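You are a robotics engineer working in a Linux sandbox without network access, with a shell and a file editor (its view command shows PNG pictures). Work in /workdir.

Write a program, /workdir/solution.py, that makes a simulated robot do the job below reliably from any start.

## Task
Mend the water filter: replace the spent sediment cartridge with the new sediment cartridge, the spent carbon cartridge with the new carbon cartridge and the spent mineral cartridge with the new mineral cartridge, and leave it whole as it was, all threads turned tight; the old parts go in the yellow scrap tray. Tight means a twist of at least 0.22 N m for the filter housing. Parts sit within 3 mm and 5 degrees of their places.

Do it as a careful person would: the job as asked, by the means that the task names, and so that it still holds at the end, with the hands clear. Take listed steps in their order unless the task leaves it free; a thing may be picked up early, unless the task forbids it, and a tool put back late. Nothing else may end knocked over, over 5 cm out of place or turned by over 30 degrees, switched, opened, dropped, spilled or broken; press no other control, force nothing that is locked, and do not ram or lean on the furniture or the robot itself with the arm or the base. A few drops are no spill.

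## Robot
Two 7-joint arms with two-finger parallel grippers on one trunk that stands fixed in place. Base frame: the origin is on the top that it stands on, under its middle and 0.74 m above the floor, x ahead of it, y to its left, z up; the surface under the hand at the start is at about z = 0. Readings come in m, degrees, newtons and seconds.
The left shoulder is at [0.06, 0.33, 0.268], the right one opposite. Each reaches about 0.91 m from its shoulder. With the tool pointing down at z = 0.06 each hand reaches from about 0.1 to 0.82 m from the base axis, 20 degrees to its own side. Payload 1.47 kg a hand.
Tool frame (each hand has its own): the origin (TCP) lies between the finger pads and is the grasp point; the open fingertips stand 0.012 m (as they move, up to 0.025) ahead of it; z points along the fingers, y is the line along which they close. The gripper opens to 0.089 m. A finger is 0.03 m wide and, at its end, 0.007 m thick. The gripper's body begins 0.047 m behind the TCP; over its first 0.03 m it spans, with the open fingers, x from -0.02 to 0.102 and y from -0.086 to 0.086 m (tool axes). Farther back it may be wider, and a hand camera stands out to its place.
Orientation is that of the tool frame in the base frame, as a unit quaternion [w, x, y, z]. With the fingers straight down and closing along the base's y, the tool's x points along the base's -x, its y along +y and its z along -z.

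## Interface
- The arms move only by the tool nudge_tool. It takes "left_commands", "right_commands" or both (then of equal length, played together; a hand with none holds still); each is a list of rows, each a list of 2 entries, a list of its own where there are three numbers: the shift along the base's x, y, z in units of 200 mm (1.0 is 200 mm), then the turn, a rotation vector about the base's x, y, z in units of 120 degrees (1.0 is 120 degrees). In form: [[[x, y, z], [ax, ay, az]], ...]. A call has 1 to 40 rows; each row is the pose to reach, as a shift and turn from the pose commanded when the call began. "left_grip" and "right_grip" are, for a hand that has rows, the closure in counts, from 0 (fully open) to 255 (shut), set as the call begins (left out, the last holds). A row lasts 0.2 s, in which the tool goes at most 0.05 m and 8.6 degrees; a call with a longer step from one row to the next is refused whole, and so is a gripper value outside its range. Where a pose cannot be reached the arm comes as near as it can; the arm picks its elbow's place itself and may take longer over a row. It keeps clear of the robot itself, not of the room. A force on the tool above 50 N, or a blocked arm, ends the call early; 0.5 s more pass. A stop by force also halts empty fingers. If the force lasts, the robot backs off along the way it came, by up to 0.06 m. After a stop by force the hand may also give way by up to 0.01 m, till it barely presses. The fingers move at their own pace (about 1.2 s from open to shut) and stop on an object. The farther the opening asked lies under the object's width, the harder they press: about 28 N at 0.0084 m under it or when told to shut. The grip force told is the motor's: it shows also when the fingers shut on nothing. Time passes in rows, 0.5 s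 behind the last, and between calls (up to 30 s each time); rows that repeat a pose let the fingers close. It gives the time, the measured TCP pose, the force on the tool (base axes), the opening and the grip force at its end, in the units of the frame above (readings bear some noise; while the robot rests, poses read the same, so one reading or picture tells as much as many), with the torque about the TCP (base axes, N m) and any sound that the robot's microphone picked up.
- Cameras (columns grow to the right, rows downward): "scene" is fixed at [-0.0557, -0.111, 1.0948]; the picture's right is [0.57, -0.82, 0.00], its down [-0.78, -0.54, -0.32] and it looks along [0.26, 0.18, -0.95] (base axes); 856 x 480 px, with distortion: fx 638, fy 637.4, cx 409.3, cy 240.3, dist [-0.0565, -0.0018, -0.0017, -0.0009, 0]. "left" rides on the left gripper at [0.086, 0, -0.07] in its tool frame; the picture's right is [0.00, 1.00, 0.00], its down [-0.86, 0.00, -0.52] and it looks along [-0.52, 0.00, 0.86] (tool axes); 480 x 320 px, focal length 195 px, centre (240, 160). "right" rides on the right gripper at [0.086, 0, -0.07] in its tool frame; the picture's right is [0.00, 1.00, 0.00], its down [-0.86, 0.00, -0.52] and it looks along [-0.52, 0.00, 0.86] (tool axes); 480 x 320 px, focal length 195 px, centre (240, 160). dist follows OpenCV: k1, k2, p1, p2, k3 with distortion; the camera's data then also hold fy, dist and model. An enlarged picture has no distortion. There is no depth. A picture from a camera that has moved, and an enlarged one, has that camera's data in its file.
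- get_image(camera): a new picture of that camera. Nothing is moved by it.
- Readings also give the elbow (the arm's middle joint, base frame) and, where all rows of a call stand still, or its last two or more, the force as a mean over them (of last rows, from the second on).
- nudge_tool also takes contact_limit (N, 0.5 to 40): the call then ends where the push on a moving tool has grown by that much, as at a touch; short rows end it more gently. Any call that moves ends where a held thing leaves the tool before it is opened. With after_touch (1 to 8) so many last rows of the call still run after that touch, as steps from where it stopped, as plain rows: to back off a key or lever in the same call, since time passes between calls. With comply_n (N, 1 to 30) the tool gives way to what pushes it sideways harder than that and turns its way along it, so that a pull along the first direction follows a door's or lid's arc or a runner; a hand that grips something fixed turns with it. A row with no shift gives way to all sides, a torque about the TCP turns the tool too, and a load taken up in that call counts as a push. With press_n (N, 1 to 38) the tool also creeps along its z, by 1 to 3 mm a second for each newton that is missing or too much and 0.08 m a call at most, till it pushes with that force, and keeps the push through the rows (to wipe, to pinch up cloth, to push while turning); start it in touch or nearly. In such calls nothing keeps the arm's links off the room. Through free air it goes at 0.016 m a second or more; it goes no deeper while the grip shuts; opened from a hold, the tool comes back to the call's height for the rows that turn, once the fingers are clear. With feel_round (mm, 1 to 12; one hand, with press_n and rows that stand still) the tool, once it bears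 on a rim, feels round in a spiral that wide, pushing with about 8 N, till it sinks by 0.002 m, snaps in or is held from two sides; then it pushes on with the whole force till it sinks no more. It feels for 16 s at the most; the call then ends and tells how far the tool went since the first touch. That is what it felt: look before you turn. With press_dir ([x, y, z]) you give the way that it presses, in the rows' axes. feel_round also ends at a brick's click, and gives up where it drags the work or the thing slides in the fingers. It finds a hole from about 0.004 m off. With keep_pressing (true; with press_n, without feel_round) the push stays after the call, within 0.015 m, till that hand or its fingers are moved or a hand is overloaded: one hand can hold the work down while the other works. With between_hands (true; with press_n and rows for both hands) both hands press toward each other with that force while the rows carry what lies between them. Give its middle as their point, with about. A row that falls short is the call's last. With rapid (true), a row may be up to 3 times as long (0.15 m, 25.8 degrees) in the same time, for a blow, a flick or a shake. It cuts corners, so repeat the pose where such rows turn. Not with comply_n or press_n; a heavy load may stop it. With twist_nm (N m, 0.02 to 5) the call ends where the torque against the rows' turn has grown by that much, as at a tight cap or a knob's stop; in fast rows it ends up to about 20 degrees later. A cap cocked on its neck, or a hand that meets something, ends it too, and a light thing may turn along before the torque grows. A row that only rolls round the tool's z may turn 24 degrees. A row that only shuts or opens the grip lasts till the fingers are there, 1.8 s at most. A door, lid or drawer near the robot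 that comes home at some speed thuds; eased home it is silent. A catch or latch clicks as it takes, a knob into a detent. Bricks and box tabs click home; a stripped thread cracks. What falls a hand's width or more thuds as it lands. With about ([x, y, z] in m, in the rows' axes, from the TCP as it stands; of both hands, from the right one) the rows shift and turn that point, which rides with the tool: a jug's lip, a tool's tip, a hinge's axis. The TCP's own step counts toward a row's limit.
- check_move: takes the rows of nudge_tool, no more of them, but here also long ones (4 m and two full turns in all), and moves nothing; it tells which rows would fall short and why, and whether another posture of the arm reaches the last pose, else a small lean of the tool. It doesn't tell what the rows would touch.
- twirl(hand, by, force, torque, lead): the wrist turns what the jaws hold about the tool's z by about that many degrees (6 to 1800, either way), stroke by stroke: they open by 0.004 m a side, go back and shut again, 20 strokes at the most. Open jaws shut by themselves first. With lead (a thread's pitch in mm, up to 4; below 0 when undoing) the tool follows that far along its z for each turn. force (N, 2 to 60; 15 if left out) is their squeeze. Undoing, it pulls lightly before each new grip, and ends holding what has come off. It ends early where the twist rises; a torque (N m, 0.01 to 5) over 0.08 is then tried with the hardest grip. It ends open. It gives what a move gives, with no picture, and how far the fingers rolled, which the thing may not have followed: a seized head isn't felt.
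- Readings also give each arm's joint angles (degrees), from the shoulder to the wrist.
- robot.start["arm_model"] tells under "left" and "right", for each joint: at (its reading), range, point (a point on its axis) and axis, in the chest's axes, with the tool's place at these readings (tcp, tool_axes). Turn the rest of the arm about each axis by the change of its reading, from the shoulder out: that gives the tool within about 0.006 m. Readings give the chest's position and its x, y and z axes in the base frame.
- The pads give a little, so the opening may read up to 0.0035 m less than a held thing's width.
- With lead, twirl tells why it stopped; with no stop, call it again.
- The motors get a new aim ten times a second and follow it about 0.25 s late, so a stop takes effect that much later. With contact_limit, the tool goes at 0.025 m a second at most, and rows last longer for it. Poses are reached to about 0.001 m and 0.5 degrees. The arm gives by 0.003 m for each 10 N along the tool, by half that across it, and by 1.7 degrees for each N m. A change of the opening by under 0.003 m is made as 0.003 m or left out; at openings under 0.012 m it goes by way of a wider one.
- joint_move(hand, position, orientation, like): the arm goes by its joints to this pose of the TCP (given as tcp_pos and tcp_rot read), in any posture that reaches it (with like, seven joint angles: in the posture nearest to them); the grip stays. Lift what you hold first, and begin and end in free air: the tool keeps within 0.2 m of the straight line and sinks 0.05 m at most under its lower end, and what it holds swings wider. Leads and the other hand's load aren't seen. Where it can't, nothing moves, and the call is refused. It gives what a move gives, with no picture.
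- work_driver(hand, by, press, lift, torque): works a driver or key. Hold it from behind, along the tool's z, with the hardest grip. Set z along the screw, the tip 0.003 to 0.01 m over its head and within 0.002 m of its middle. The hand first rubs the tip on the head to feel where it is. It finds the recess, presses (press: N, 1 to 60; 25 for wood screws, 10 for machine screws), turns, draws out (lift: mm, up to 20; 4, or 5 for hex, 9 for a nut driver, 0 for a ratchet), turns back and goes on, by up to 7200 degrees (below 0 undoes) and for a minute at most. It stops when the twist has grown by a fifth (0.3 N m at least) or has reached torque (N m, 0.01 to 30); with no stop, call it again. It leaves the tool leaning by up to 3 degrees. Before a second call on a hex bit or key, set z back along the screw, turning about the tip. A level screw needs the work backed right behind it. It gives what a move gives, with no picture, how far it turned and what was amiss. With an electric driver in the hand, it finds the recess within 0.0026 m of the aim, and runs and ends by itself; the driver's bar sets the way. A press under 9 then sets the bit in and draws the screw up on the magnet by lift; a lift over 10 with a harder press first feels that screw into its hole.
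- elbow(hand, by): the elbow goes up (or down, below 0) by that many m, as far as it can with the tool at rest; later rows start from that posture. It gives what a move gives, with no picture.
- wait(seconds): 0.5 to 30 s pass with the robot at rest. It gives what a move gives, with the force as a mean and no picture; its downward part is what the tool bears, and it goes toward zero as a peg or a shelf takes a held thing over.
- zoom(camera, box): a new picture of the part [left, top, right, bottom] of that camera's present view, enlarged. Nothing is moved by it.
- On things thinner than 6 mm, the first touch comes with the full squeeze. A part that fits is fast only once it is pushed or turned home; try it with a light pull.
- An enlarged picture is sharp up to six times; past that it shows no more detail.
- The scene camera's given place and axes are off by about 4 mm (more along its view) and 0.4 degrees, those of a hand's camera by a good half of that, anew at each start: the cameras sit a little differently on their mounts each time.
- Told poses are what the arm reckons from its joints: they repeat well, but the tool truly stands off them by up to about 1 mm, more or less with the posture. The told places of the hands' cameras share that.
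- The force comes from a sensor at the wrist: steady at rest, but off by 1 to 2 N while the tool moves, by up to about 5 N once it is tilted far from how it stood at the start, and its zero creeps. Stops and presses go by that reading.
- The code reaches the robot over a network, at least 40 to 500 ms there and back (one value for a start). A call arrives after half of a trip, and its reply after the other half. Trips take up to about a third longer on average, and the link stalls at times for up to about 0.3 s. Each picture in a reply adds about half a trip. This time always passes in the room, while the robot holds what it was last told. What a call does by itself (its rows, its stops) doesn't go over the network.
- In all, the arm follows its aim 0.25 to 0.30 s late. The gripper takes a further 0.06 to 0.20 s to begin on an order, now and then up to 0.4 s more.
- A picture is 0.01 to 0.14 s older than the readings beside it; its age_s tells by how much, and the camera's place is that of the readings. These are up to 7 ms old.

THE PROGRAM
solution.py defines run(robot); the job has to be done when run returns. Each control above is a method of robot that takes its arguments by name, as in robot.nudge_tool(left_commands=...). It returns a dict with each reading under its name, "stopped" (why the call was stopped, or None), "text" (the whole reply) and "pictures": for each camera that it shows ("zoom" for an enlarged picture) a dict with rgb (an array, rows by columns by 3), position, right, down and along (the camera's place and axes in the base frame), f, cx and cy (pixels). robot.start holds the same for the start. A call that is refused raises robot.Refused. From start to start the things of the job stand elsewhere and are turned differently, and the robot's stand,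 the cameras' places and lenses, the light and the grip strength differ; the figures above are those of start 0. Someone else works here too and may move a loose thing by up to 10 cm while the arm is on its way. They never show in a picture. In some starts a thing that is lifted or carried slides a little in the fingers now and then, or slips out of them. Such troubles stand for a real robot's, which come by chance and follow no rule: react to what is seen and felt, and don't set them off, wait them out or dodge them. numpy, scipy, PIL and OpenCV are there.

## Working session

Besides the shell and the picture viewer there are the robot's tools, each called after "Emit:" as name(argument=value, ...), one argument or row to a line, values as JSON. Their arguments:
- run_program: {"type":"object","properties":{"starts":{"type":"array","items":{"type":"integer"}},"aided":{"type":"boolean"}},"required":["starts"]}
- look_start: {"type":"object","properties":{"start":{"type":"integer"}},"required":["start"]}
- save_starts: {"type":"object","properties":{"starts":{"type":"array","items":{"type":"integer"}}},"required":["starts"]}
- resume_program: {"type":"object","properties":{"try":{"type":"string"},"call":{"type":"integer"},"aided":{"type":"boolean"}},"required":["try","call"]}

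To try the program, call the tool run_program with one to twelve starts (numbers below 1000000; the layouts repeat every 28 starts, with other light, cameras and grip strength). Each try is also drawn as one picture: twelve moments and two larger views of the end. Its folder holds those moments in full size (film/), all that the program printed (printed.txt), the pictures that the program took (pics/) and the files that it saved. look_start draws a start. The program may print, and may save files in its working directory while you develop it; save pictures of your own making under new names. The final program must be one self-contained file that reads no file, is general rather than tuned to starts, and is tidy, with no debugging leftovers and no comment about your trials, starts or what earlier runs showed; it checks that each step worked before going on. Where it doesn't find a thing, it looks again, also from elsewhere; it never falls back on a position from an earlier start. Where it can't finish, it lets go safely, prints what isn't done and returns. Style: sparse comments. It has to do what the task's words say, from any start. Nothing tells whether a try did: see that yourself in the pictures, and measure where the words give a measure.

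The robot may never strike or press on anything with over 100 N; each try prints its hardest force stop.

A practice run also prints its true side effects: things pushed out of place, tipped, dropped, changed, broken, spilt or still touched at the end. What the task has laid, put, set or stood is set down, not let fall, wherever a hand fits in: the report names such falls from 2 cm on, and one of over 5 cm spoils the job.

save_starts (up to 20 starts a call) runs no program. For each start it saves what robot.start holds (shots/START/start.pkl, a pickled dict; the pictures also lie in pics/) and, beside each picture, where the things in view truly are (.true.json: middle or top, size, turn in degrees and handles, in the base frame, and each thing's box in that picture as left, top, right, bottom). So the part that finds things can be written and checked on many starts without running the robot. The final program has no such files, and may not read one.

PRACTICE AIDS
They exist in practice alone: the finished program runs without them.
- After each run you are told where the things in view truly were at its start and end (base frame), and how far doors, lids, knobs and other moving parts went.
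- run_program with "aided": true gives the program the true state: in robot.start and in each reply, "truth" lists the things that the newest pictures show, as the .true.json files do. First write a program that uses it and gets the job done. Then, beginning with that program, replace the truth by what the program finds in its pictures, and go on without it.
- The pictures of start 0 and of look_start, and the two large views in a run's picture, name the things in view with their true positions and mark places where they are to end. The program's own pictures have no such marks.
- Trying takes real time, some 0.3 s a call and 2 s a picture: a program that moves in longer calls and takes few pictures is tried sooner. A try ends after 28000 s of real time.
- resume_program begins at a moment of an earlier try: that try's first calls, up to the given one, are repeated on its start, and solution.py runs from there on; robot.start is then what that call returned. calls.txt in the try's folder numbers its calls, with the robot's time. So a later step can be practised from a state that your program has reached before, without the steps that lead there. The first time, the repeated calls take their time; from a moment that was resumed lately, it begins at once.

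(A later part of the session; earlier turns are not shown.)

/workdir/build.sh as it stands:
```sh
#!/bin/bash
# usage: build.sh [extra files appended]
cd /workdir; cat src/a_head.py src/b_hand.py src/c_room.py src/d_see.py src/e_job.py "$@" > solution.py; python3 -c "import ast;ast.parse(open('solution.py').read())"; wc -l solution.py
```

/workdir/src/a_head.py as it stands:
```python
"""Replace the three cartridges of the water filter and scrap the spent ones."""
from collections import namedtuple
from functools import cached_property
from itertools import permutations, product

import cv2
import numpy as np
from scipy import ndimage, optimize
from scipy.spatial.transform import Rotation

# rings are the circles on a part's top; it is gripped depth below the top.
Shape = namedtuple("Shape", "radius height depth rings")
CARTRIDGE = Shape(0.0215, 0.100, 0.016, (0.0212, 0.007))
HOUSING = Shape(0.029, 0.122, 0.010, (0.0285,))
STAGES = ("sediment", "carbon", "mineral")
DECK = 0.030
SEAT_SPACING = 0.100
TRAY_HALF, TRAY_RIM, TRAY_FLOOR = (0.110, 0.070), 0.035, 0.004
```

```bash
cd /workdir && cat src/e_job.py
```

```text
# ---------------------------------------------------------------- the job

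# A hold is the tool's pitch and its height over the foot of the standing part.
Hold = namedtuple("Hold", "pitch rise")
Goal = namedtuple("Goal", "kind xy foot cost")
TABLE_AREA = ((-0.06, -0.8), (0.68, 0.62))
STATIONS = ((0.30, 0.33, 90, 270), (0.32, 0.06, 60, 210))
SPARE_STATIONS = ((0.48, 0.18, 100, 230), (0.22, 0.14, 130, 200))
TOP_BOX, HELD_BOX = [150, 90, 330, 230], [150, 165, 330, 305]
LOOK_DROP = 0.078
CARRY_FOOT = 0.2
THREAD_RISE, THREAD_TURN, THREAD_Z, TIGHT = 0.006, 670.0, 0.145, 0.35


class Failed(Exception):
    pass


class Lost(Exception):
    """The part is not where it should be, or no longer in the fingers."""


class Part:
    def __init__(self, name, shape, xy, foot, colour=None):
        self.name, self.shape, self.xy, self.foot, self.colour = name, shape, np.array(xy), foot, colour
        self.axis = None
        self.threaded = self.tight = self.seated = self.missing = False

    @property
    def top(self):
        return self.foot + (self.shape.height if self.axis is None else 2 * self.shape.radius)

    @property
    def wide(self):
        return 2 * self.shape.radius + 0.022

    def post(self):
        half = 0.0 if self.axis is None else self.axis[:2] * (self.shape.height / 2 - 0.01)
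        return Post(self.xy - half, self.xy + half, self.shape.radius, self.top)

    def stands_on(self, seat):
        return self.axis is None and dist(self.xy, seat) < 0.007


class Job:
    def __init__(self, robot):
        self.robot = robot
        self.left, self.right = self.hands = Hand(robot, "left"), Hand(robot, "right")
        self.hand = self.held = None
        self.parts, self.barred, self.blocked, self.calibrated = [], [], [], []

    # ------------------------------------------------------------ the room

    def use(self, hand):
        for other in self.hands:
            if other is not hand:
                other.rest()
        self.hand = hand

    def look_round(self, hand, stations):
        self.use(hand)
        views = []
        for x, y, first, second in stations:
            if hand.travel(pose(x, y * hand.side, 0.37, first * hand.side)):
                views.append(hand.look())
                hand.roll(second * hand.side, None)
                views.append(hand.look())
        if views and hand.lens.table is None:
            hand.lens.table = table_hue(views)
        return views

    def survey(self):
        for hand in reversed(self.hands):
            hand.move(at_height(hand.pose, 0.4))
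        fine, self.map = Grid(*TABLE_AREA, 0.002), Grid(*TABLE_AREA, 0.005)
        views = []
        for stations in (STATIONS, SPARE_STATIONS):
            for hand in self.hands:
                views += self.look_round(hand, stations)
            self.seats = find_seats(views, fine)
            tray_score, *self.tray = find_tray(views, self.map)
            new = {stage_of(colour): Part(f"new {stage_of(colour)} cartridge", CARTRIDGE, xy, 0.0, colour)
                   for score, xy, colour in reversed(find_upright(views, fine, CARTRIDGE, 0.0)) if score > 0.55}
            unseen = [f"the new {stage} cartridge" for stage in STAGES if stage not in new]
            unseen += ["the filter"] * (self.seats is None) + ["the tray"] * int(tray_score < 0.5)
            if not unseen:
                break
        else:
            raise Failed("cannot see " + ", ".join(unseen))
        self.new = [new[stage] for stage in STAGES]
        self.spent = [Part(f"spent {stage} cartridge", CARTRIDGE, xy, DECK) for stage, xy in zip(STAGES, self.seats)]
        self.housings = [Part(f"{stage} housing", HOUSING, xy, DECK) for stage, xy in zip(STAGES, self.seats)]
        for housing in self.housings:
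            housing.threaded = True
        self.parts = self.housings + self.spent + self.new
        self.map_room(views)

    def map_room(self, views):
        first, _, last = self.seats
        row = (last - first) / dist(last, first)
        back, tap = np.array([-row[1], row[0]]), last + 0.075 * row
        self.deck = Post(first - 0.015 * row, last + 0.055 * row, 0.062, DECK)
        self.fixed = MAST + [Post(hand.column, hand.column, 0.065, 0.4) for hand in self.hands]
        self.fixed += [self.deck, Post(tap + 0.03 * back, tap - 0.045 * back, 0.006, 0.177)]
        self.fixed += [Post(seat, seat, 0.036, DECK + 0.015) for seat in self.seats]
        # A wall may stand half a metre beyond the filter, and the forearm needs 0.16 m beside the elbow.
        self.right.side_room = max(0.02, self.right.column[1] - min(first[1], last[1]) + 0.51 - 0.16)
        known = self.posts() + self.tray_posts()
        explained = np.min([beside(self.map.xy, post) for post in known], axis=0) < 0.03
        explained |= np.linalg.norm(self.map.xy - self.tray[0], axis=-1) < 0.11
        clutter = ndimage.binary_opening((cover_votes(views, self.map.at(0.0))[0] < 0.3) & ~explained, iterations=2)
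        inside, outside = (ndimage.distance_transform_edt(mask) * self.map.step for mask in (clutter, ~clutter))
        self.clutter_gap = outside - inside

    def posts(self, *but):
        return self.fixed + [part.post() for part in self.parts if part not in but]

    def in_tray_axes(self, xy):
        middle, angle = self.tray
        return np.array([heading(angle), heading(angle + 90.0)]) @ (xy - middle)

    def tray_margin(self, xy):
        return np.min(TRAY_HALF - np.abs(self.in_tray_axes(xy)))

    def tray_posts(self):
        middle, angle = self.tray
        corners = [middle + i * TRAY_HALF[0] * heading(angle) + j * TRAY_HALF[1] * heading(angle + 90.0)
                   for i, j in ((1, 1), (1, -1), (-1, -1), (-1, 1))]
        return [Post(a, b, 0.004, TRAY_RIM) for a, b in zip(corners, corners[1:] + corners[:1])]

    def level(self, xy):
        if self.tray_margin(xy) > 0.0:
            return TRAY_FLOOR
        return DECK if beside(xy, self.deck) < -0.005 else 0.0

    def scrapped(self, part):
        return self.tray_margin(part.xy) > 0.015 and part.foot < 0.05

    def unblocked(self, goals):
        return [goal for goal in goals if all(dist(goal.xy, xy) > 0.025 for xy in self.blocked)]

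    def table_goals(self, part, near):
        xy = self.map.xy[::4, ::4].reshape(-1, 2)
        xy = xy[(xy[:, 0] > 0.05) & (xy[:, 0] < 0.58) & (np.linalg.norm(xy - near, axis=1) < 0.45)]
        room = [beside(xy, post) for post in self.posts(part) + self.tray_posts()]
        room = np.min(room + [self.map.value(self.clutter_gap, xy)], axis=0) - part.shape.radius
        cramp = np.max([0.3 - np.linalg.norm(xy - hand.column, axis=1) for hand in self.hands], axis=0)
        cost = 0.05 * np.linalg.norm(xy - near, axis=1) + 0.3 * np.maximum(0.075 - room, 0.0) + 0.05 * np.maximum(cramp, 0.0)
        goals = []
        for i in np.argsort(cost):
            if room[i] > 0.025 and self.tray_margin(xy[i]) < 0.0 and all(dist(xy[i], g.xy) > 0.05 for g in goals):
                goals.append(Goal("table", xy[i], 0.0, cost[i]))
        return self.unblocked(goals)[:10]

    def tray_goals(self, part):
        middle, angle = self.tray
        spots = [middle + a * heading(angle) + b * heading(angle + 90.0)
                 for a, b in product((-0.066, 0.0, 0.066), (-0.029, 0.029))]
        others = [other.post() for other in self.parts if other is not part]
        return self.unblocked([Goal("tray", xy, TRAY_FLOOR, 0.0) for xy in spots
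                               if min(beside(xy, post) for post in others) > part.shape.radius + 0.009])

    # ------------------------------------------------------------ planning

    def rate(self, hand, part, p, hold):
        """How good a pose is for taking or leaving the part; minus infinity if it will not do."""
        other = min(o.radius(p.pos) for o in self.hands if o is not hand)
        strain = max(hand.strain(p), hand.strain(at_height(p, CARRY_FOOT + hold.rise)))
        barred = any(h is hand and q.pitch == p.pitch and dist(q.pos[:2], p.pos[:2]) < 0.02 and abs(q.yaw - p.yaw) < 20
                     for h, q in self.barred)
        if barred or other < 0.17 or strain == np.inf:
            return -np.inf
        points = gripper_points(p, part.wide)
        covered = [o for o in self.parts if part.shape is HOUSING and o.stands_on(p.pos[:2])]
        room = clearance(points, self.posts(part, *covered) + self.tray_posts())
        if room < 0.002:
            return -np.inf
        depth = 0.01 - self.map.value(self.clutter_gap, points[:, :2])
        risk = np.max(np.where(depth > 0.0, np.minimum(0.06 + 4.0 * depth, 0.28) - points[:, 2], 0.0), initial=0.0)
        twist = hand.side * (p.yaw - hand.bearing(p.pos))
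        return min(room, 0.02) - strain - 0.15 * risk - 3e-5 * abs(twist - 180.0) - 0.15 * max(0.0, 0.34 - other)

    def best_place(self, hand, part, hold, goals):
        """Score, pose and goal of the best way to stand the part on one of the goals."""
        poses = [(hand.aim(goal.xy, goal.foot + hold.rise, twist, hold.pitch), goal)
                 for goal in goals for twist in range(75, 301, 15)]
        return max(((self.rate(hand, part, p, hold) - goal.cost, p, goal) for p, goal in poses),
                   key=lambda option: option[0], default=(-np.inf, None, None))

    def grasps(self, hand, part):
        """Score, pose and hold of the ways to take the part."""
        if part.axis is not None:
            yield from self.lying_grasps(hand, part)
            return
        for pitch in (0.0,) if part.threaded else (0.0, -12.0, -22.0, 15.0):
            hold = Hold(pitch, part.shape.height - part.shape.depth)
            score, p, _ = self.best_place(hand, part, hold, [Goal("table", part.xy, part.foot, 0.0)])
            yield score - 0.0008 * abs(pitch), p, hold

    def lying_grasps(self, hand, part):
        """Grasps from which a quarter turn about the fingers' axis stands the part up."""
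        shape = part.shape
        tops = (part.axis,) if shape is HOUSING else (part.axis, -part.axis)
        for top, pitch, inset in product(tops, (45.0, 58.0, -28.0, -15.0), (0.015, 0.03)):
            centre = np.append(part.xy, part.foot + shape.radius) + (shape.height / 2 - inset) * top
            yaw = angle_of(top) + (0.0 if pitch > 0 else 180.0)
            middle = hand.aim(centre, 0.0, 180.0).yaw
            p = pose(*centre[:2], centre[2] + max(0.0, 0.0305 - shape.radius), middle + wrap(yaw - middle), pitch)
            slope = np.degrees(np.arcsin(top[2]))
            hold = Hold(pitch - np.sign(pitch) * (90.0 - slope), shape.height - inset)
            yield self.rate(hand, part, p, hold) - 0.0003 * abs(hold.pitch), p, hold

    def reachable(self, hand, p, hold):
        high = at_height(p, CARRY_FOOT + hold.rise)
        if hand.postures(high) and hand.reaches(p) and hand.reaches(high):
            return True
        self.barred.append((hand, p))
        return False

    def plan(self, part, goals):
        """The hand, grasp and hold that bring the part to one of the goals, or None."""
        for _ in range(25):
            plans = []
            for hand in self.hands:
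                for score, grasp, hold in sorted(self.grasps(hand, part), key=lambda option: -option[0])[:4]:
                    if score > -np.inf:
                        more, place, _ = self.best_place(hand, part, hold, goals)
                        plans.append((score + more + 0.001 * hand.side, hand, grasp, hold, place))
            score, hand, grasp, hold, place = max(plans, key=lambda plan: plan[0], default=(-np.inf,) * 5)
            if score == -np.inf:
                return None
            self.use(hand)
            if self.reachable(hand, grasp, hold) and self.reachable(hand, place, hold):
                return hand, grasp, hold
        return None

    # ------------------------------------------------------------ handling

    def calibrate(self, hand):
        """Two looks at a cap from opposite sides show how the camera sits on its mount."""
        if hand in self.calibrated:
            return
        for cap in sorted((h for h in self.housings if h.threaded), key=lambda h: hand.radius(h.xy)):
            start = hand.aim(cap.xy, cap.top + LOOK_DROP, 90.0)
            if not hand.travel(start):
                continue
            first = fit_top(hand.look(TOP_BOX), cap.xy, cap.top, HOUSING, 0.016)
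            hand.roll(start.yaw + 180.0 * hand.side, None)
            second = fit_top(hand.look(TOP_BOX), cap.xy, cap.top, HOUSING, 0.016)
            if min(first[0], second[0]) > 0.4:
                hand.lens.offset = turn_of(start).inv().apply([*(second[1] - first[1]) / 2, 0.0])
                self.calibrated.append(hand)
                return
        raise Failed("cannot see the housings from near")

    def spot(self, hand, part):
        """Measures where the standing part under the hand is."""
        view = hand.look(TOP_BOX)
        score, xy = fit_top(view, part.xy, part.top, part.shape)
        if score < (0.42 if part.shape is HOUSING else 0.6):
            raise Lost(part)
        part.xy, part.colour = xy, top_face([view], xy, part.top)[0]

    def reach_round(self, hand, part, grasp):
        """Brings the open fingers round the part; False if the arm does not get over it."""
        self.calibrate(hand)
        if not hand.travel(at_height(grasp, max(HOVER, part.top + LOOK_DROP))):
            self.barred.append((hand, grasp))
            return False
        hand.move(at_height(grasp, part.top + LOOK_DROP if part.axis is None else 0.2), gap=part.wide)
        if part.axis is None:
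            self.spot(hand, part)
            grasp = pose(*part.xy, grasp.pos[2], grasp.yaw, grasp.pitch)
            hand.move(at_height(grasp, part.top + 0.04))
        if hand.feel_down(grasp, 5.0) > 0.005:
            raise Lost(part)
        return True

    def check_hold(self, hand, part):
        if hand.slipped or not -0.008 < hand.gap - 2 * part.shape.radius < 0.004:
            part.xy, self.held = hand.pose.pos[:2], None
            raise Lost(part)

    def carry(self, part, goals, near):
        """Takes the part to one of the goals, or else to a free place on the table near them."""
        plan = part.axis is None and self.plan(part, goals())
        if not plan:
            goals, plan = list, self.plan(part, self.table_goals(part, near))
        if not plan:
            raise Failed(f"no way to take the {part.name}")
        hand, grasp, hold = plan
        if not self.reach_round(hand, part, at_height(grasp, THREAD_Z) if part.threaded else grasp):
            return
        if part.threaded:
            self.unscrew(hand, part)
        hand.grip(0.0)
        self.check_hold(hand, part)
        self.held = part
        first_top = top_height(hand.look(HELD_BOX), hand.pose, part.shape) if part.axis is None else np.nan
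        for _ in range(8):
            hand.move(at_height(hand.pose, max(CARRY_FOOT + hold.rise, hand.pose.pos[2])), step=0.025)
            self.check_hold(hand, part)
            score, place, goal = self.best_place(hand, part, hold, goals())
            if score == -np.inf:
                score, place, goal = self.best_place(hand, part, hold, self.table_goals(part, near))
            if score == -np.inf:
                break
            arrived = hand.swing(at_height(place, CARRY_FOOT + hold.rise))
            self.check_hold(hand, part)
            if not arrived:
                self.barred.append((hand, place))
            elif self.looks_free(hand, goal):
                if self.set_down(hand, part, place, goal, first_top):
                    return self.release(hand, part, goal)
                if goal.kind == "seat":
                    goals = list
        raise Failed(f"no place for the {part.name}")

    def looks_free(self, hand, goal):
        if goal.kind == "seat" or abs(hand.pose.pitch) > 25.0:
            return True
        view = hand.look()
        if goal.kind == "tray":
            self.follow_tray([view])
            return self.tray_margin(goal.xy) > CARTRIDGE.radius + 0.011
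        if cover_votes([view], Grid.round(goal.xy, 0.035, 0.005).at(0.0))[0].mean() > 0.6:
            return True
        self.blocked.append(goal.xy)
        return False

    def follow_tray(self, views):
        score, middle, angle = find_tray(views, Grid.round(self.tray[0], 0.28, 0.005))
        if score < 0.3:
            return
        angle = self.tray[1] + wrap(2 * (angle - self.tray[1])) / 2
        if dist(middle, self.tray[0]) > 0.02 or abs(angle - self.tray[1]) > 10.0:
            for part in filter(self.scrapped, self.spent):
                a, b = self.in_tray_axes(part.xy)
                part.xy = middle + a * heading(angle) + b * heading(angle + 90.0)
        self.tray = middle, angle

    def set_down(self, hand, part, place, goal, first_top):
        """Lowers the part until it bears; an early touch counts only if it has slid that far in the fingers."""
        def bears():
            self.check_hold(hand, part)
            early = hand.pose.pos[2] - place.pos[2]
            if early < (0.03 if goal.kind == "table" else 0.004):
                return True
            return abs(first_top - top_height(hand.look(HELD_BOX), hand.pose, part.shape) - early) < 0.004

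        below = raised(place, -0.008)
        hand.move(raised(place, CARRY_FOOT - 0.03 - goal.foot))
        self.check_hold(hand, part)
        hand.feel_down(below, 4.0)
        if goal.kind != "seat":
            if bears():
                return True
            self.blocked.append(goal.xy)
            return False
        self.check_hold(hand, part)
        if hand.pose.pos[2] > place.pos[2] + 0.002:
            hand.move(below, contact_limit=13.0)
        if bears():
            return True
        hand.play([hand.pose] * 5, press_n=10.0, feel_round=5.0, press_dir=[0.0, 0.0, -1.0])
        hand.pose = hand.measured()
        return bears()

    def release(self, hand, part, goal):
        was_lying = part.axis is not None
        part.xy, part.foot, part.axis = goal.xy, goal.foot, None
        hand.grip(part.wide)
        self.held = None
        hand.move(at_height(hand.pose, part.top + LOOK_DROP))
        if was_lying:
            raise Lost(part)
        self.spot(hand, part)
        part.seated = goal.kind == "seat" and dist(part.xy, goal.xy) < 0.005

    # ------------------------------------------------------------ threads

    @staticmethod
    def stroke(hand):
        return sorted(hand.aim(hand.pose.pos, 0.0, twist).yaw for twist in (55.0, 305.0))

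    def unscrew(self, hand, housing):
        i = self.housings.index(housing)
        if self.spent[i].stands_on(self.seats[i]):
            self.seats[i] = self.spent[i].xy = housing.xy
        low, high = self.stroke(hand)
        for count in range(1, 8):
            hand.roll(low, 0.068)
            hand.roll(high, 0.0)
            self.check_hold(hand, housing)
            if count * (high - low) > THREAD_TURN:
                rest, load = hand.pose, hand.read("wrist_force")[2]
                hand.play([raised(rest, 0.005)] * 2)
                self.check_hold(hand, housing)
                if hand.measured().pos[2] > rest.pos[2] + 0.0035 and hand.read("wrist_force")[2] > load - 3.5:
                    housing.threaded, housing.foot = False, DECK + THREAD_RISE
                    return
                hand.play([rest])
        raise Failed(f"the {housing.name} does not come off")

    def screw(self, housing, seat):
        hand = min(self.hands, key=lambda h: h.strain(h.aim(seat, THREAD_Z, 180.0)) + 0.02 * h.radius(seat) - 0.003 * (h is self.hand))
        self.use(hand)
        grasp = hand.aim(seat, THREAD_Z + THREAD_RISE / 2, 180.0 + 125.0 * hand.side)
        if not self.reach_round(hand, housing, grasp):
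            return
        low, high = self.stroke(hand)
        zero, turned, twist = hand.read("ft_torque")[2], 0.0, 0.0
        housing.threaded = True
        for _ in range(60):
            if hand.pose.yaw < low + 25.0:
                hand.roll(high, 0.068)
            start = hand.pose.yaw
            if turned < 30.0:
                hand.roll(start - 45.0, 0.0, step=8.0, twist_nm=0.3)
            elif turned < THREAD_TURN - 10.0 and twist < 0.15:
                hand.roll(max(low, start - THREAD_TURN + turned), 0.0, twist_nm=0.3)
            else:
                hand.roll(start - np.clip((TIGHT + 0.07 - twist) / 0.025, 1.5, 15.0), 0.0, step=4.0)
            self.check_hold(hand, housing)
            turned, twist = turned + start - hand.pose.yaw, hand.read("ft_torque")[2] - zero
            if twist > TIGHT or turned > 2 * THREAD_TURN:
                break
        housing.foot = DECK
        hand.grip(housing.wide)
        hand.move(at_height(hand.pose, housing.top + LOOK_DROP))
        self.spot(hand, housing)
        housing.tight = twist > TIGHT and dist(housing.xy, seat) < 0.004 and turned > 0.5 * THREAD_TURN

    # ------------------------------------------------------------ finding things again

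    def go_over(self, xy, z, twist):
        """Brings the better placed hand as near over the place as it comes with ease; False if it does not."""
        hand = min(self.hands, key=lambda h: h.radius(xy) - 0.5 * min(h.side_room, 0.3) - 0.05 * (h is self.hand))
        self.use(hand)
        for least in (0.3, 0.38, 0.46):
            over = hand.column + np.clip(hand.radius(xy), least, 0.55) * heading(hand.bearing(xy))
            goal = hand.aim(over, z, twist)
            if hand.strain(goal) < np.inf and hand.travel(goal):
                return True
        return False

    def views_over(self, xy):
        views = []
        if self.go_over(xy, 0.33, 80.0):
            for twist in (80.0, 180.0, 280.0):
                self.hand.roll(self.hand.aim(self.hand.pose.pos, 0.0, twist).yaw, FULL_GAP)
                views.append(self.hand.look())
        return views

    def study(self, part):
        """Looks at a lying part from beyond both of its ends; False if it is not there after all."""
        centre, views = np.append(part.xy, part.foot + part.shape.radius), []
        for sign in (1.0, -1.0):
            if self.go_over(part.xy + sign * 0.12 * part.axis[:2], 0.25, 180.0):
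                hand = self.hand
                twist = hand.side * (angle_of(part.xy - hand.pose.pos[:2]) - hand.bearing(hand.pose.pos)) % 360.0
                hand.roll(hand.aim(hand.pose.pos, 0.0, np.clip(twist, 35.0, 325.0)).yaw, FULL_GAP)
                u, v = np.clip(hand.look().project(centre)[0], (90, 60), (390, 260)).astype(int).tolist()
                views.append(hand.look([u - 90, v - 60, u + 90, v + 60]))
        if not views:
            return False
        score, centre, axis = fit_lying(views, centre, part.axis, part.shape)
        ends = [centre + sign * (part.shape.height / 2 - 0.002) * axis for sign in (1.0, -1.0)]
        if part.shape is HOUSING and end_tint(views, ends[0], axis) > end_tint(views, ends[1], axis):
            axis = -axis
        part.xy, part.foot, part.axis = centre[:2], max(0.0, centre[2] - part.shape.radius), axis
        return score > 0.3

    def covered(self, part):
        return part.shape is CARTRIDGE and any(h.stands_on(part.xy) and not h.missing for h in self.housings)

    def candidates(self, views, grid, part):
        """Score, place, level and axis of whatever in the views could be this part."""
        shape, found = part.shape, []
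        seat_level = DECK + THREAD_RISE * (shape is HOUSING)
        for level in (0.0, seat_level):
            for score, xy, colour in find_upright(views, grid, shape, level):
                if (self.level(xy) == DECK) == (level > 0.0):
                    found.append((score, xy, max(level, self.level(xy)), None, colour))
        coarse = Grid(grid.low, grid.xy[-1, -1], 0.004)
        places = coarse.xy.reshape(-1, 2)
        places = places[self.map.value(self.clutter_gap, places) > 0.0]
        for score, centre, axis, colour in find_lying(views, places, shape):
            found.append((score, centre[:2], centre[2] - shape.radius, axis, colour))
        others = [o for o in self.parts if o is not part and not o.missing and (o.shape is shape or not self.covered(o))]
        rated = []
        for score, xy, foot, axis, colour in found:
            taken = any(beside(xy, o.post()) < 0.0 and (o.shape is shape or axis is not None or foot < DECK) for o in others)
            if not taken and self.map.value(self.clutter_gap, xy)[0] > -0.01:
                rated.append((score - unlike(colour, part.colour) * (shape is CARTRIDGE), xy, foot, axis))
        return sorted(rated, key=lambda c: -c[0])

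    def search(self, part, views):
        """Looks for the part round its last place, and then over the whole table."""
        for attempt in range(3):
            grid = Grid.round(part.xy, 0.26, 0.002)
            if attempt == 1:
                views = self.views_over(part.xy + 0.12 * heading(self.hand.bearing(part.xy) + 90.0))
            elif attempt == 2:
                grid = Grid(*TABLE_AREA, 0.002)
                views = [view for hand in self.hands for view in self.look_round(hand, STATIONS)]
            found = self.candidates(views, grid, part) if views else []
            if found and found[0][0] > 0.5:
                _, part.xy, part.foot, part.axis = found[0]
                if part.axis is None or (part in self.spent and self.scrapped(part)) or self.study(part):
                    part.missing = False
                    return
        if part not in self.spent:
            raise Failed(f"cannot find the {part.name}")
        part.xy = np.full(2, 9.0)

    def recover(self, lost):
        """Clears the hand, finds the part again and checks that those near it still stand."""
        hand = self.hand
        hand.play([hand.pose], gap=lost.wide)
        hand.move(at_height(hand.pose, max(HOVER, hand.pose.pos[2])), step=0.02)
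        self.robot.wait(seconds=2.0)
        if lost.threaded:
            return
        lost.missing, lost.seated = True, False
        views = self.views_over(lost.xy)
        if views:
            self.follow_tray(views)
        self.search(lost, views)
        self.blocked = []
        for part in self.parts:
            if part.seated and part in self.new and not self.covered(part):
                found = find_upright(views, Grid.round(part.xy, 0.05, 0.002), CARTRIDGE, DECK)
                part.seated = any(score > 0.4 and dist(xy, part.xy) < 0.007 for score, xy, _ in found)

    # ------------------------------------------------------------ the steps

    def step(self, i):
        """Does the next thing that this stage needs; False once it needs nothing."""
        housing, spent, new, seat = self.housings[i], self.spent[i], self.new[i], self.seats[i]
        closed = housing.stands_on(seat)
        if closed and not new.seated:
            self.carry(housing, list, seat)
        elif not (spent.missing or self.scrapped(spent)):
            self.carry(spent, lambda: self.tray_goals(spent), self.tray[0])
        elif not new.seated:
            self.carry(new, lambda: [Goal("seat", seat, DECK, 0.0)], seat)
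        elif not closed or (housing.threaded and not housing.tight):
            self.carry(housing, lambda: [Goal("seat", seat, DECK + THREAD_RISE, 0.0)], seat)
        elif not housing.tight:
            self.screw(housing, seat)
        else:
            return False
        return True

    def mend(self, i):
        for _ in range(24):
            try:
                if not self.step(i):
                    return
            except Lost as lost:
                self.recover(*lost.args)
        raise Failed(f"the {STAGES[i]} stage keeps going wrong")

    def let_go(self):
        if self.held is not None:
            self.hand.feel_down(at_height(self.hand.pose, 0.03), 4.0)
            self.hand.grip(self.held.wide)
        for hand in self.hands:
            hand.rest()

    def undone(self):
        if not self.parts:
            return ["no cartridge is replaced"]
        return ([f"the {part.name} is not in the tray" for part in self.spent if part.missing or not self.scrapped(part)]
                + [f"the {part.name} is not in its place" for part in self.new if not part.seated]
                + [f"the {part.name} is not tightened on a new cartridge" for part in self.housings if not part.tight])


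def run(robot):
    job = Job(robot)
    try:
        job.survey()
        for i in range(len(STAGES)):
            job.mend(i)
    except (Failed, robot.Refused) as reason:
        print("Stopped:", reason)
    job.let_go()
    print("Not done: " + "; ".join(job.undone()) if job.undone() else "The filter is mended.")
```

```bash
cd /workdir && cat src/z_dev.py src/z_drop.py; ls runs | tail -30; nproc; df -h /workdir | tail -1
```

```text
# ================= DEV
import pickle, traceback, time
LOG=open('log.txt','w')
def log(*a): print(*a,file=LOG,flush=True)
class Spy:
    def __init__(s,robot):
        s.r=robot; s.shots=[]; s.job=None; s.elbow=0; s.count=0; s.tag=''; s.t=0; s.drops=[]
    def __getattr__(s,k):
        if k in('nudge_tool','joint_move'): return lambda **kw: s.move(k,kw)
        if k in('get_image','zoom'): return lambda **kw: s.shot(k,kw)
        return getattr(s.r,k)
    def shot(s,k,kw):
        r=getattr(s.r,k)(**kw); p=dict(list(r['pictures'].values())[0]); h=getattr(s.job,kw['camera'])
        tag='/'.join(f.name for f in traceback.extract_stack()[-7:-3] if f.name not in('run','mend','_run','look','wrapped'))
        p.update(hand=h.name,tag=tag,pose=tuple(h.pose),gap=h.gap,truth=r.get('truth',[]),offset=h.lens.offset.copy(),table=h.lens.table,time=s.t); s.shots.append(p)
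        log('  shot',len(s.shots)-1,tag); return r
    def move(s,f,kw):
        h=kw.get('hand') or ('left' if 'left_commands' in kw else 'right')
        try: r=getattr(s.r,f)(**kw)
        except s.r.Refused as e: log('REFUSED',f,h,np.round(kw.get('position',0),3),np.round(kw.get('like',0)),e); raise
        s.elbow=min(s.elbow,r['right_elbow'][1]); s.t=r['time_s']
        extra=[l for l in r['text'].split('\n') if not l.startswith(('left','right','time_s','chest','head pan','hand'))]
        log(f"  {r['time_s']} {h[0]} n={len(kw.get(h+'_commands',[]))} p={r[h+'_tcp_pos']} F={r[h+'_wrist_force']} Tz={r[h+'_ft_torque'][2]} g={r[h+'_finger_gap']} el={r[h+'_elbow'][1]} q={np.round(r[h+'_joint angles']).astype(int)}",{k:v for k,v in kw.items() if 'comm' not in k and f=='nudge_tool'} or '',r['stopped'] or '',' | '.join(extra)[:200])
        if r['stopped'] and ('left the tool' in r['stopped'] or 'blocked' in r['stopped']): print('EVENT',r['time_s'],h,r['stopped'][:70])
        return hook(s,f,h,kw,r)
def hook(s,f,h,kw,r): return r
def show(v):
    if isinstance(v,Part): return f'<{v.name} {np.round(v.xy,4)} {v.foot:.3f} {None if v.axis is None else v.axis.round(2)}>'
    if isinstance(v,Hand): return v.name
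    if isinstance(v,(tuple,list)): return '('+','.join(show(x) for x in v[:4])+')'
    if isinstance(v,np.ndarray): return str(v.round(4))
    if isinstance(v,(float,np.floating)): return f'{v:.4f}'
    return type(v).__name__ if isinstance(v,(View,Grid,Job)) or callable(v) else str(v)
def trace(owner,name):
    f=owner[name] if isinstance(owner,dict) else getattr(owner,name)
    def wrapped(*a,**k):
        t=time.process_time()
        try: out=f(*a,**k)
        except Exception as e: log(name.upper(),show(a[1:]),'raised',repr(e)[:60]); raise
        log(name.upper(),show(a[1:]),'->',show(out),f'{time.process_time()-t:.1f}s'); return out
    owner.__setitem__(name,wrapped) if isinstance(owner,dict) else setattr(owner,name,wrapped)
for n in 'plan spot looks_free set_down release unscrew screw candidates search recover calibrate'.split(): trace(Job,n)
for n in 'fit_top top_height find_tray find_seats'.split(): trace(globals(),n)
trace(Hand,'feel_down')
_run=run; _init=Job.__init__
def run(robot):
    spy=Spy(robot)
    def init(self,r): spy.job=self; _init(self,r)
    Job.__init__=init
    try: _run(spy)
    except Exception: print(traceback.format_exc()[-900:])
    finally:
        print('elbow',spy.elbow,'time',spy.t); pickle.dump(spy.shots,open('shots.pkl','wb'))

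# ---- practice: let things fall on purpose, and spoil remembered places
RNG=None; STATE={'n':0,'armed':False,'drops':0}
P_DROP,P_MOVE,T_MAX=0.8,0.15,750
_swing=Hand.swing; _carry=Job.carry
def swing(self,goal):
    global RNG
    job=self.robot.job
    if job.held is not None and STATE['armed'] and self is job.hand:
        STATE['armed']=False; part=job.held
        f=RNG.uniform(0,1); a=self.pose
        mid=Pose(a.pos+(goal.pos-a.pos)*f,a.yaw+(goal.yaw-a.yaw)*f,a.pitch)
        if _swing(self,mid):
            d=(goal.pos-a.pos); d=d/np.linalg.norm(d)*RNG.choice([0,0.005,0.012,0.025])
            rows=[Pose(mid.pos+d*k,mid.yaw,mid.pitch) for k in (1,2,3,4)]
            self.play(rows,gap=part.wide); self.play([self.pose],gap=0.0)
            self.reply=dict(self.reply,stopped='the held thing left the tool'); STATE['drops']+=1
            log('DROPPED',part.name,mid.pos.round(3)); return False
    return _swing(self,goal)
def carry(self,part,goals,near):
    global RNG
    if RNG is None: RNG=np.random.default_rng(int(1e4*abs(self.robot.start['right_tcp_pos'][0]))+SEED)
    if self.robot.t>T_MAX: raise Failed('time')
    STATE['armed']=part.axis is None and RNG.random()<P_DROP and STATE.get('last') is not part
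    if STATE['armed']: STATE['last']=part
    if part.axis is None and part.foot==0 and RNG.random()<P_MOVE:
        part.xy=part.xy+RNG.uniform(0.02,0.1)*heading(RNG.uniform(0,360)); log('SPOILT',part.name)
    return _carry(self,part,goals,near)
_search=Job.search; _cand=Job.candidates; CASES=[]; CHEAT=True
def true_of(self,part,n):
    T=[t for s in self.robot.shots[-n:] for t in s['truth'] if 'centre' in t and (t['name']==part.name or 'housing' in t['name'] and 'housing' in part.name)]
    T=[t for t in T if not any(o is not part and o.shape is part.shape and dist(t['centre'][:2],o.xy)<0.01 and t['tilt']<3 for o in self.parts)]
    return T[-1] if T else None
def cand(self,views,grid,part):
    F=_cand(self,views,grid,part); t=true_of(self,part,len(views)); n=len(self.robot.shots)
    CASES.append(dict(shots=list(range(n-len(views),n)),part=self.parts.index(part),parts=[dict(vars(p),shape=p.shape is HOUSING) for p in self.parts],seats=list(self.seats),tray=tuple(self.tray),truth=t,low=grid.low,high=grid.xy[-1,-1]))
    pickle.dump(CASES,open('cases.pkl','wb'))
    ok=bool(t and F and F[0][0]>0.5 and dist(F[0][1],t['centre'][:2])<0.012 and (F[0][3] is None)==(t['tilt']<20))
    print('S',round(self.robot.t),part.name[:11],t and (t['centre'],t['tilt']),'ok' if ok else 'BAD',end='; ')
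    if ok or not CHEAT: return F
    if not t: return []
    c=np.array(t['centre'])
    if t['tilt']<20: return [(1.0,c[:2],c[2]-part.shape.height/2,None)]
    sc,c,a=max((fit_lying(views,c,a,part.shape) for a in lying_axes(np.arange(0,180,15))),key=lambda f:f[0]-20*dist(f[1],c))
    return [(1.0,c[:2],c[2]-part.shape.radius,a)]
Hand.swing=swing; Job.carry=carry; Job.candidates=cand; SEED=0
trace(Job,'study'); trace(globals(),'end_tint')
015_start22
015_start23
015_start24
015_start27
015_start5
015_start6
015_start7
016_start1
016_start10
016_start11
016_start12
016_start13
016_start14
016_start15
016_start17
016_start18
016_start3
016_start8
016_start9
017_start13
017_start18
018_start13
019_start0
019_start1
019_start16
019_start19
019_start2
019_start4
019_start6
019_start7
2
/dev/vda        252G  2.9G   79G   4% /
```

```bash
cd /workdir && ./build.sh src/z_dev.py
```

```text
1213 solution.py
```

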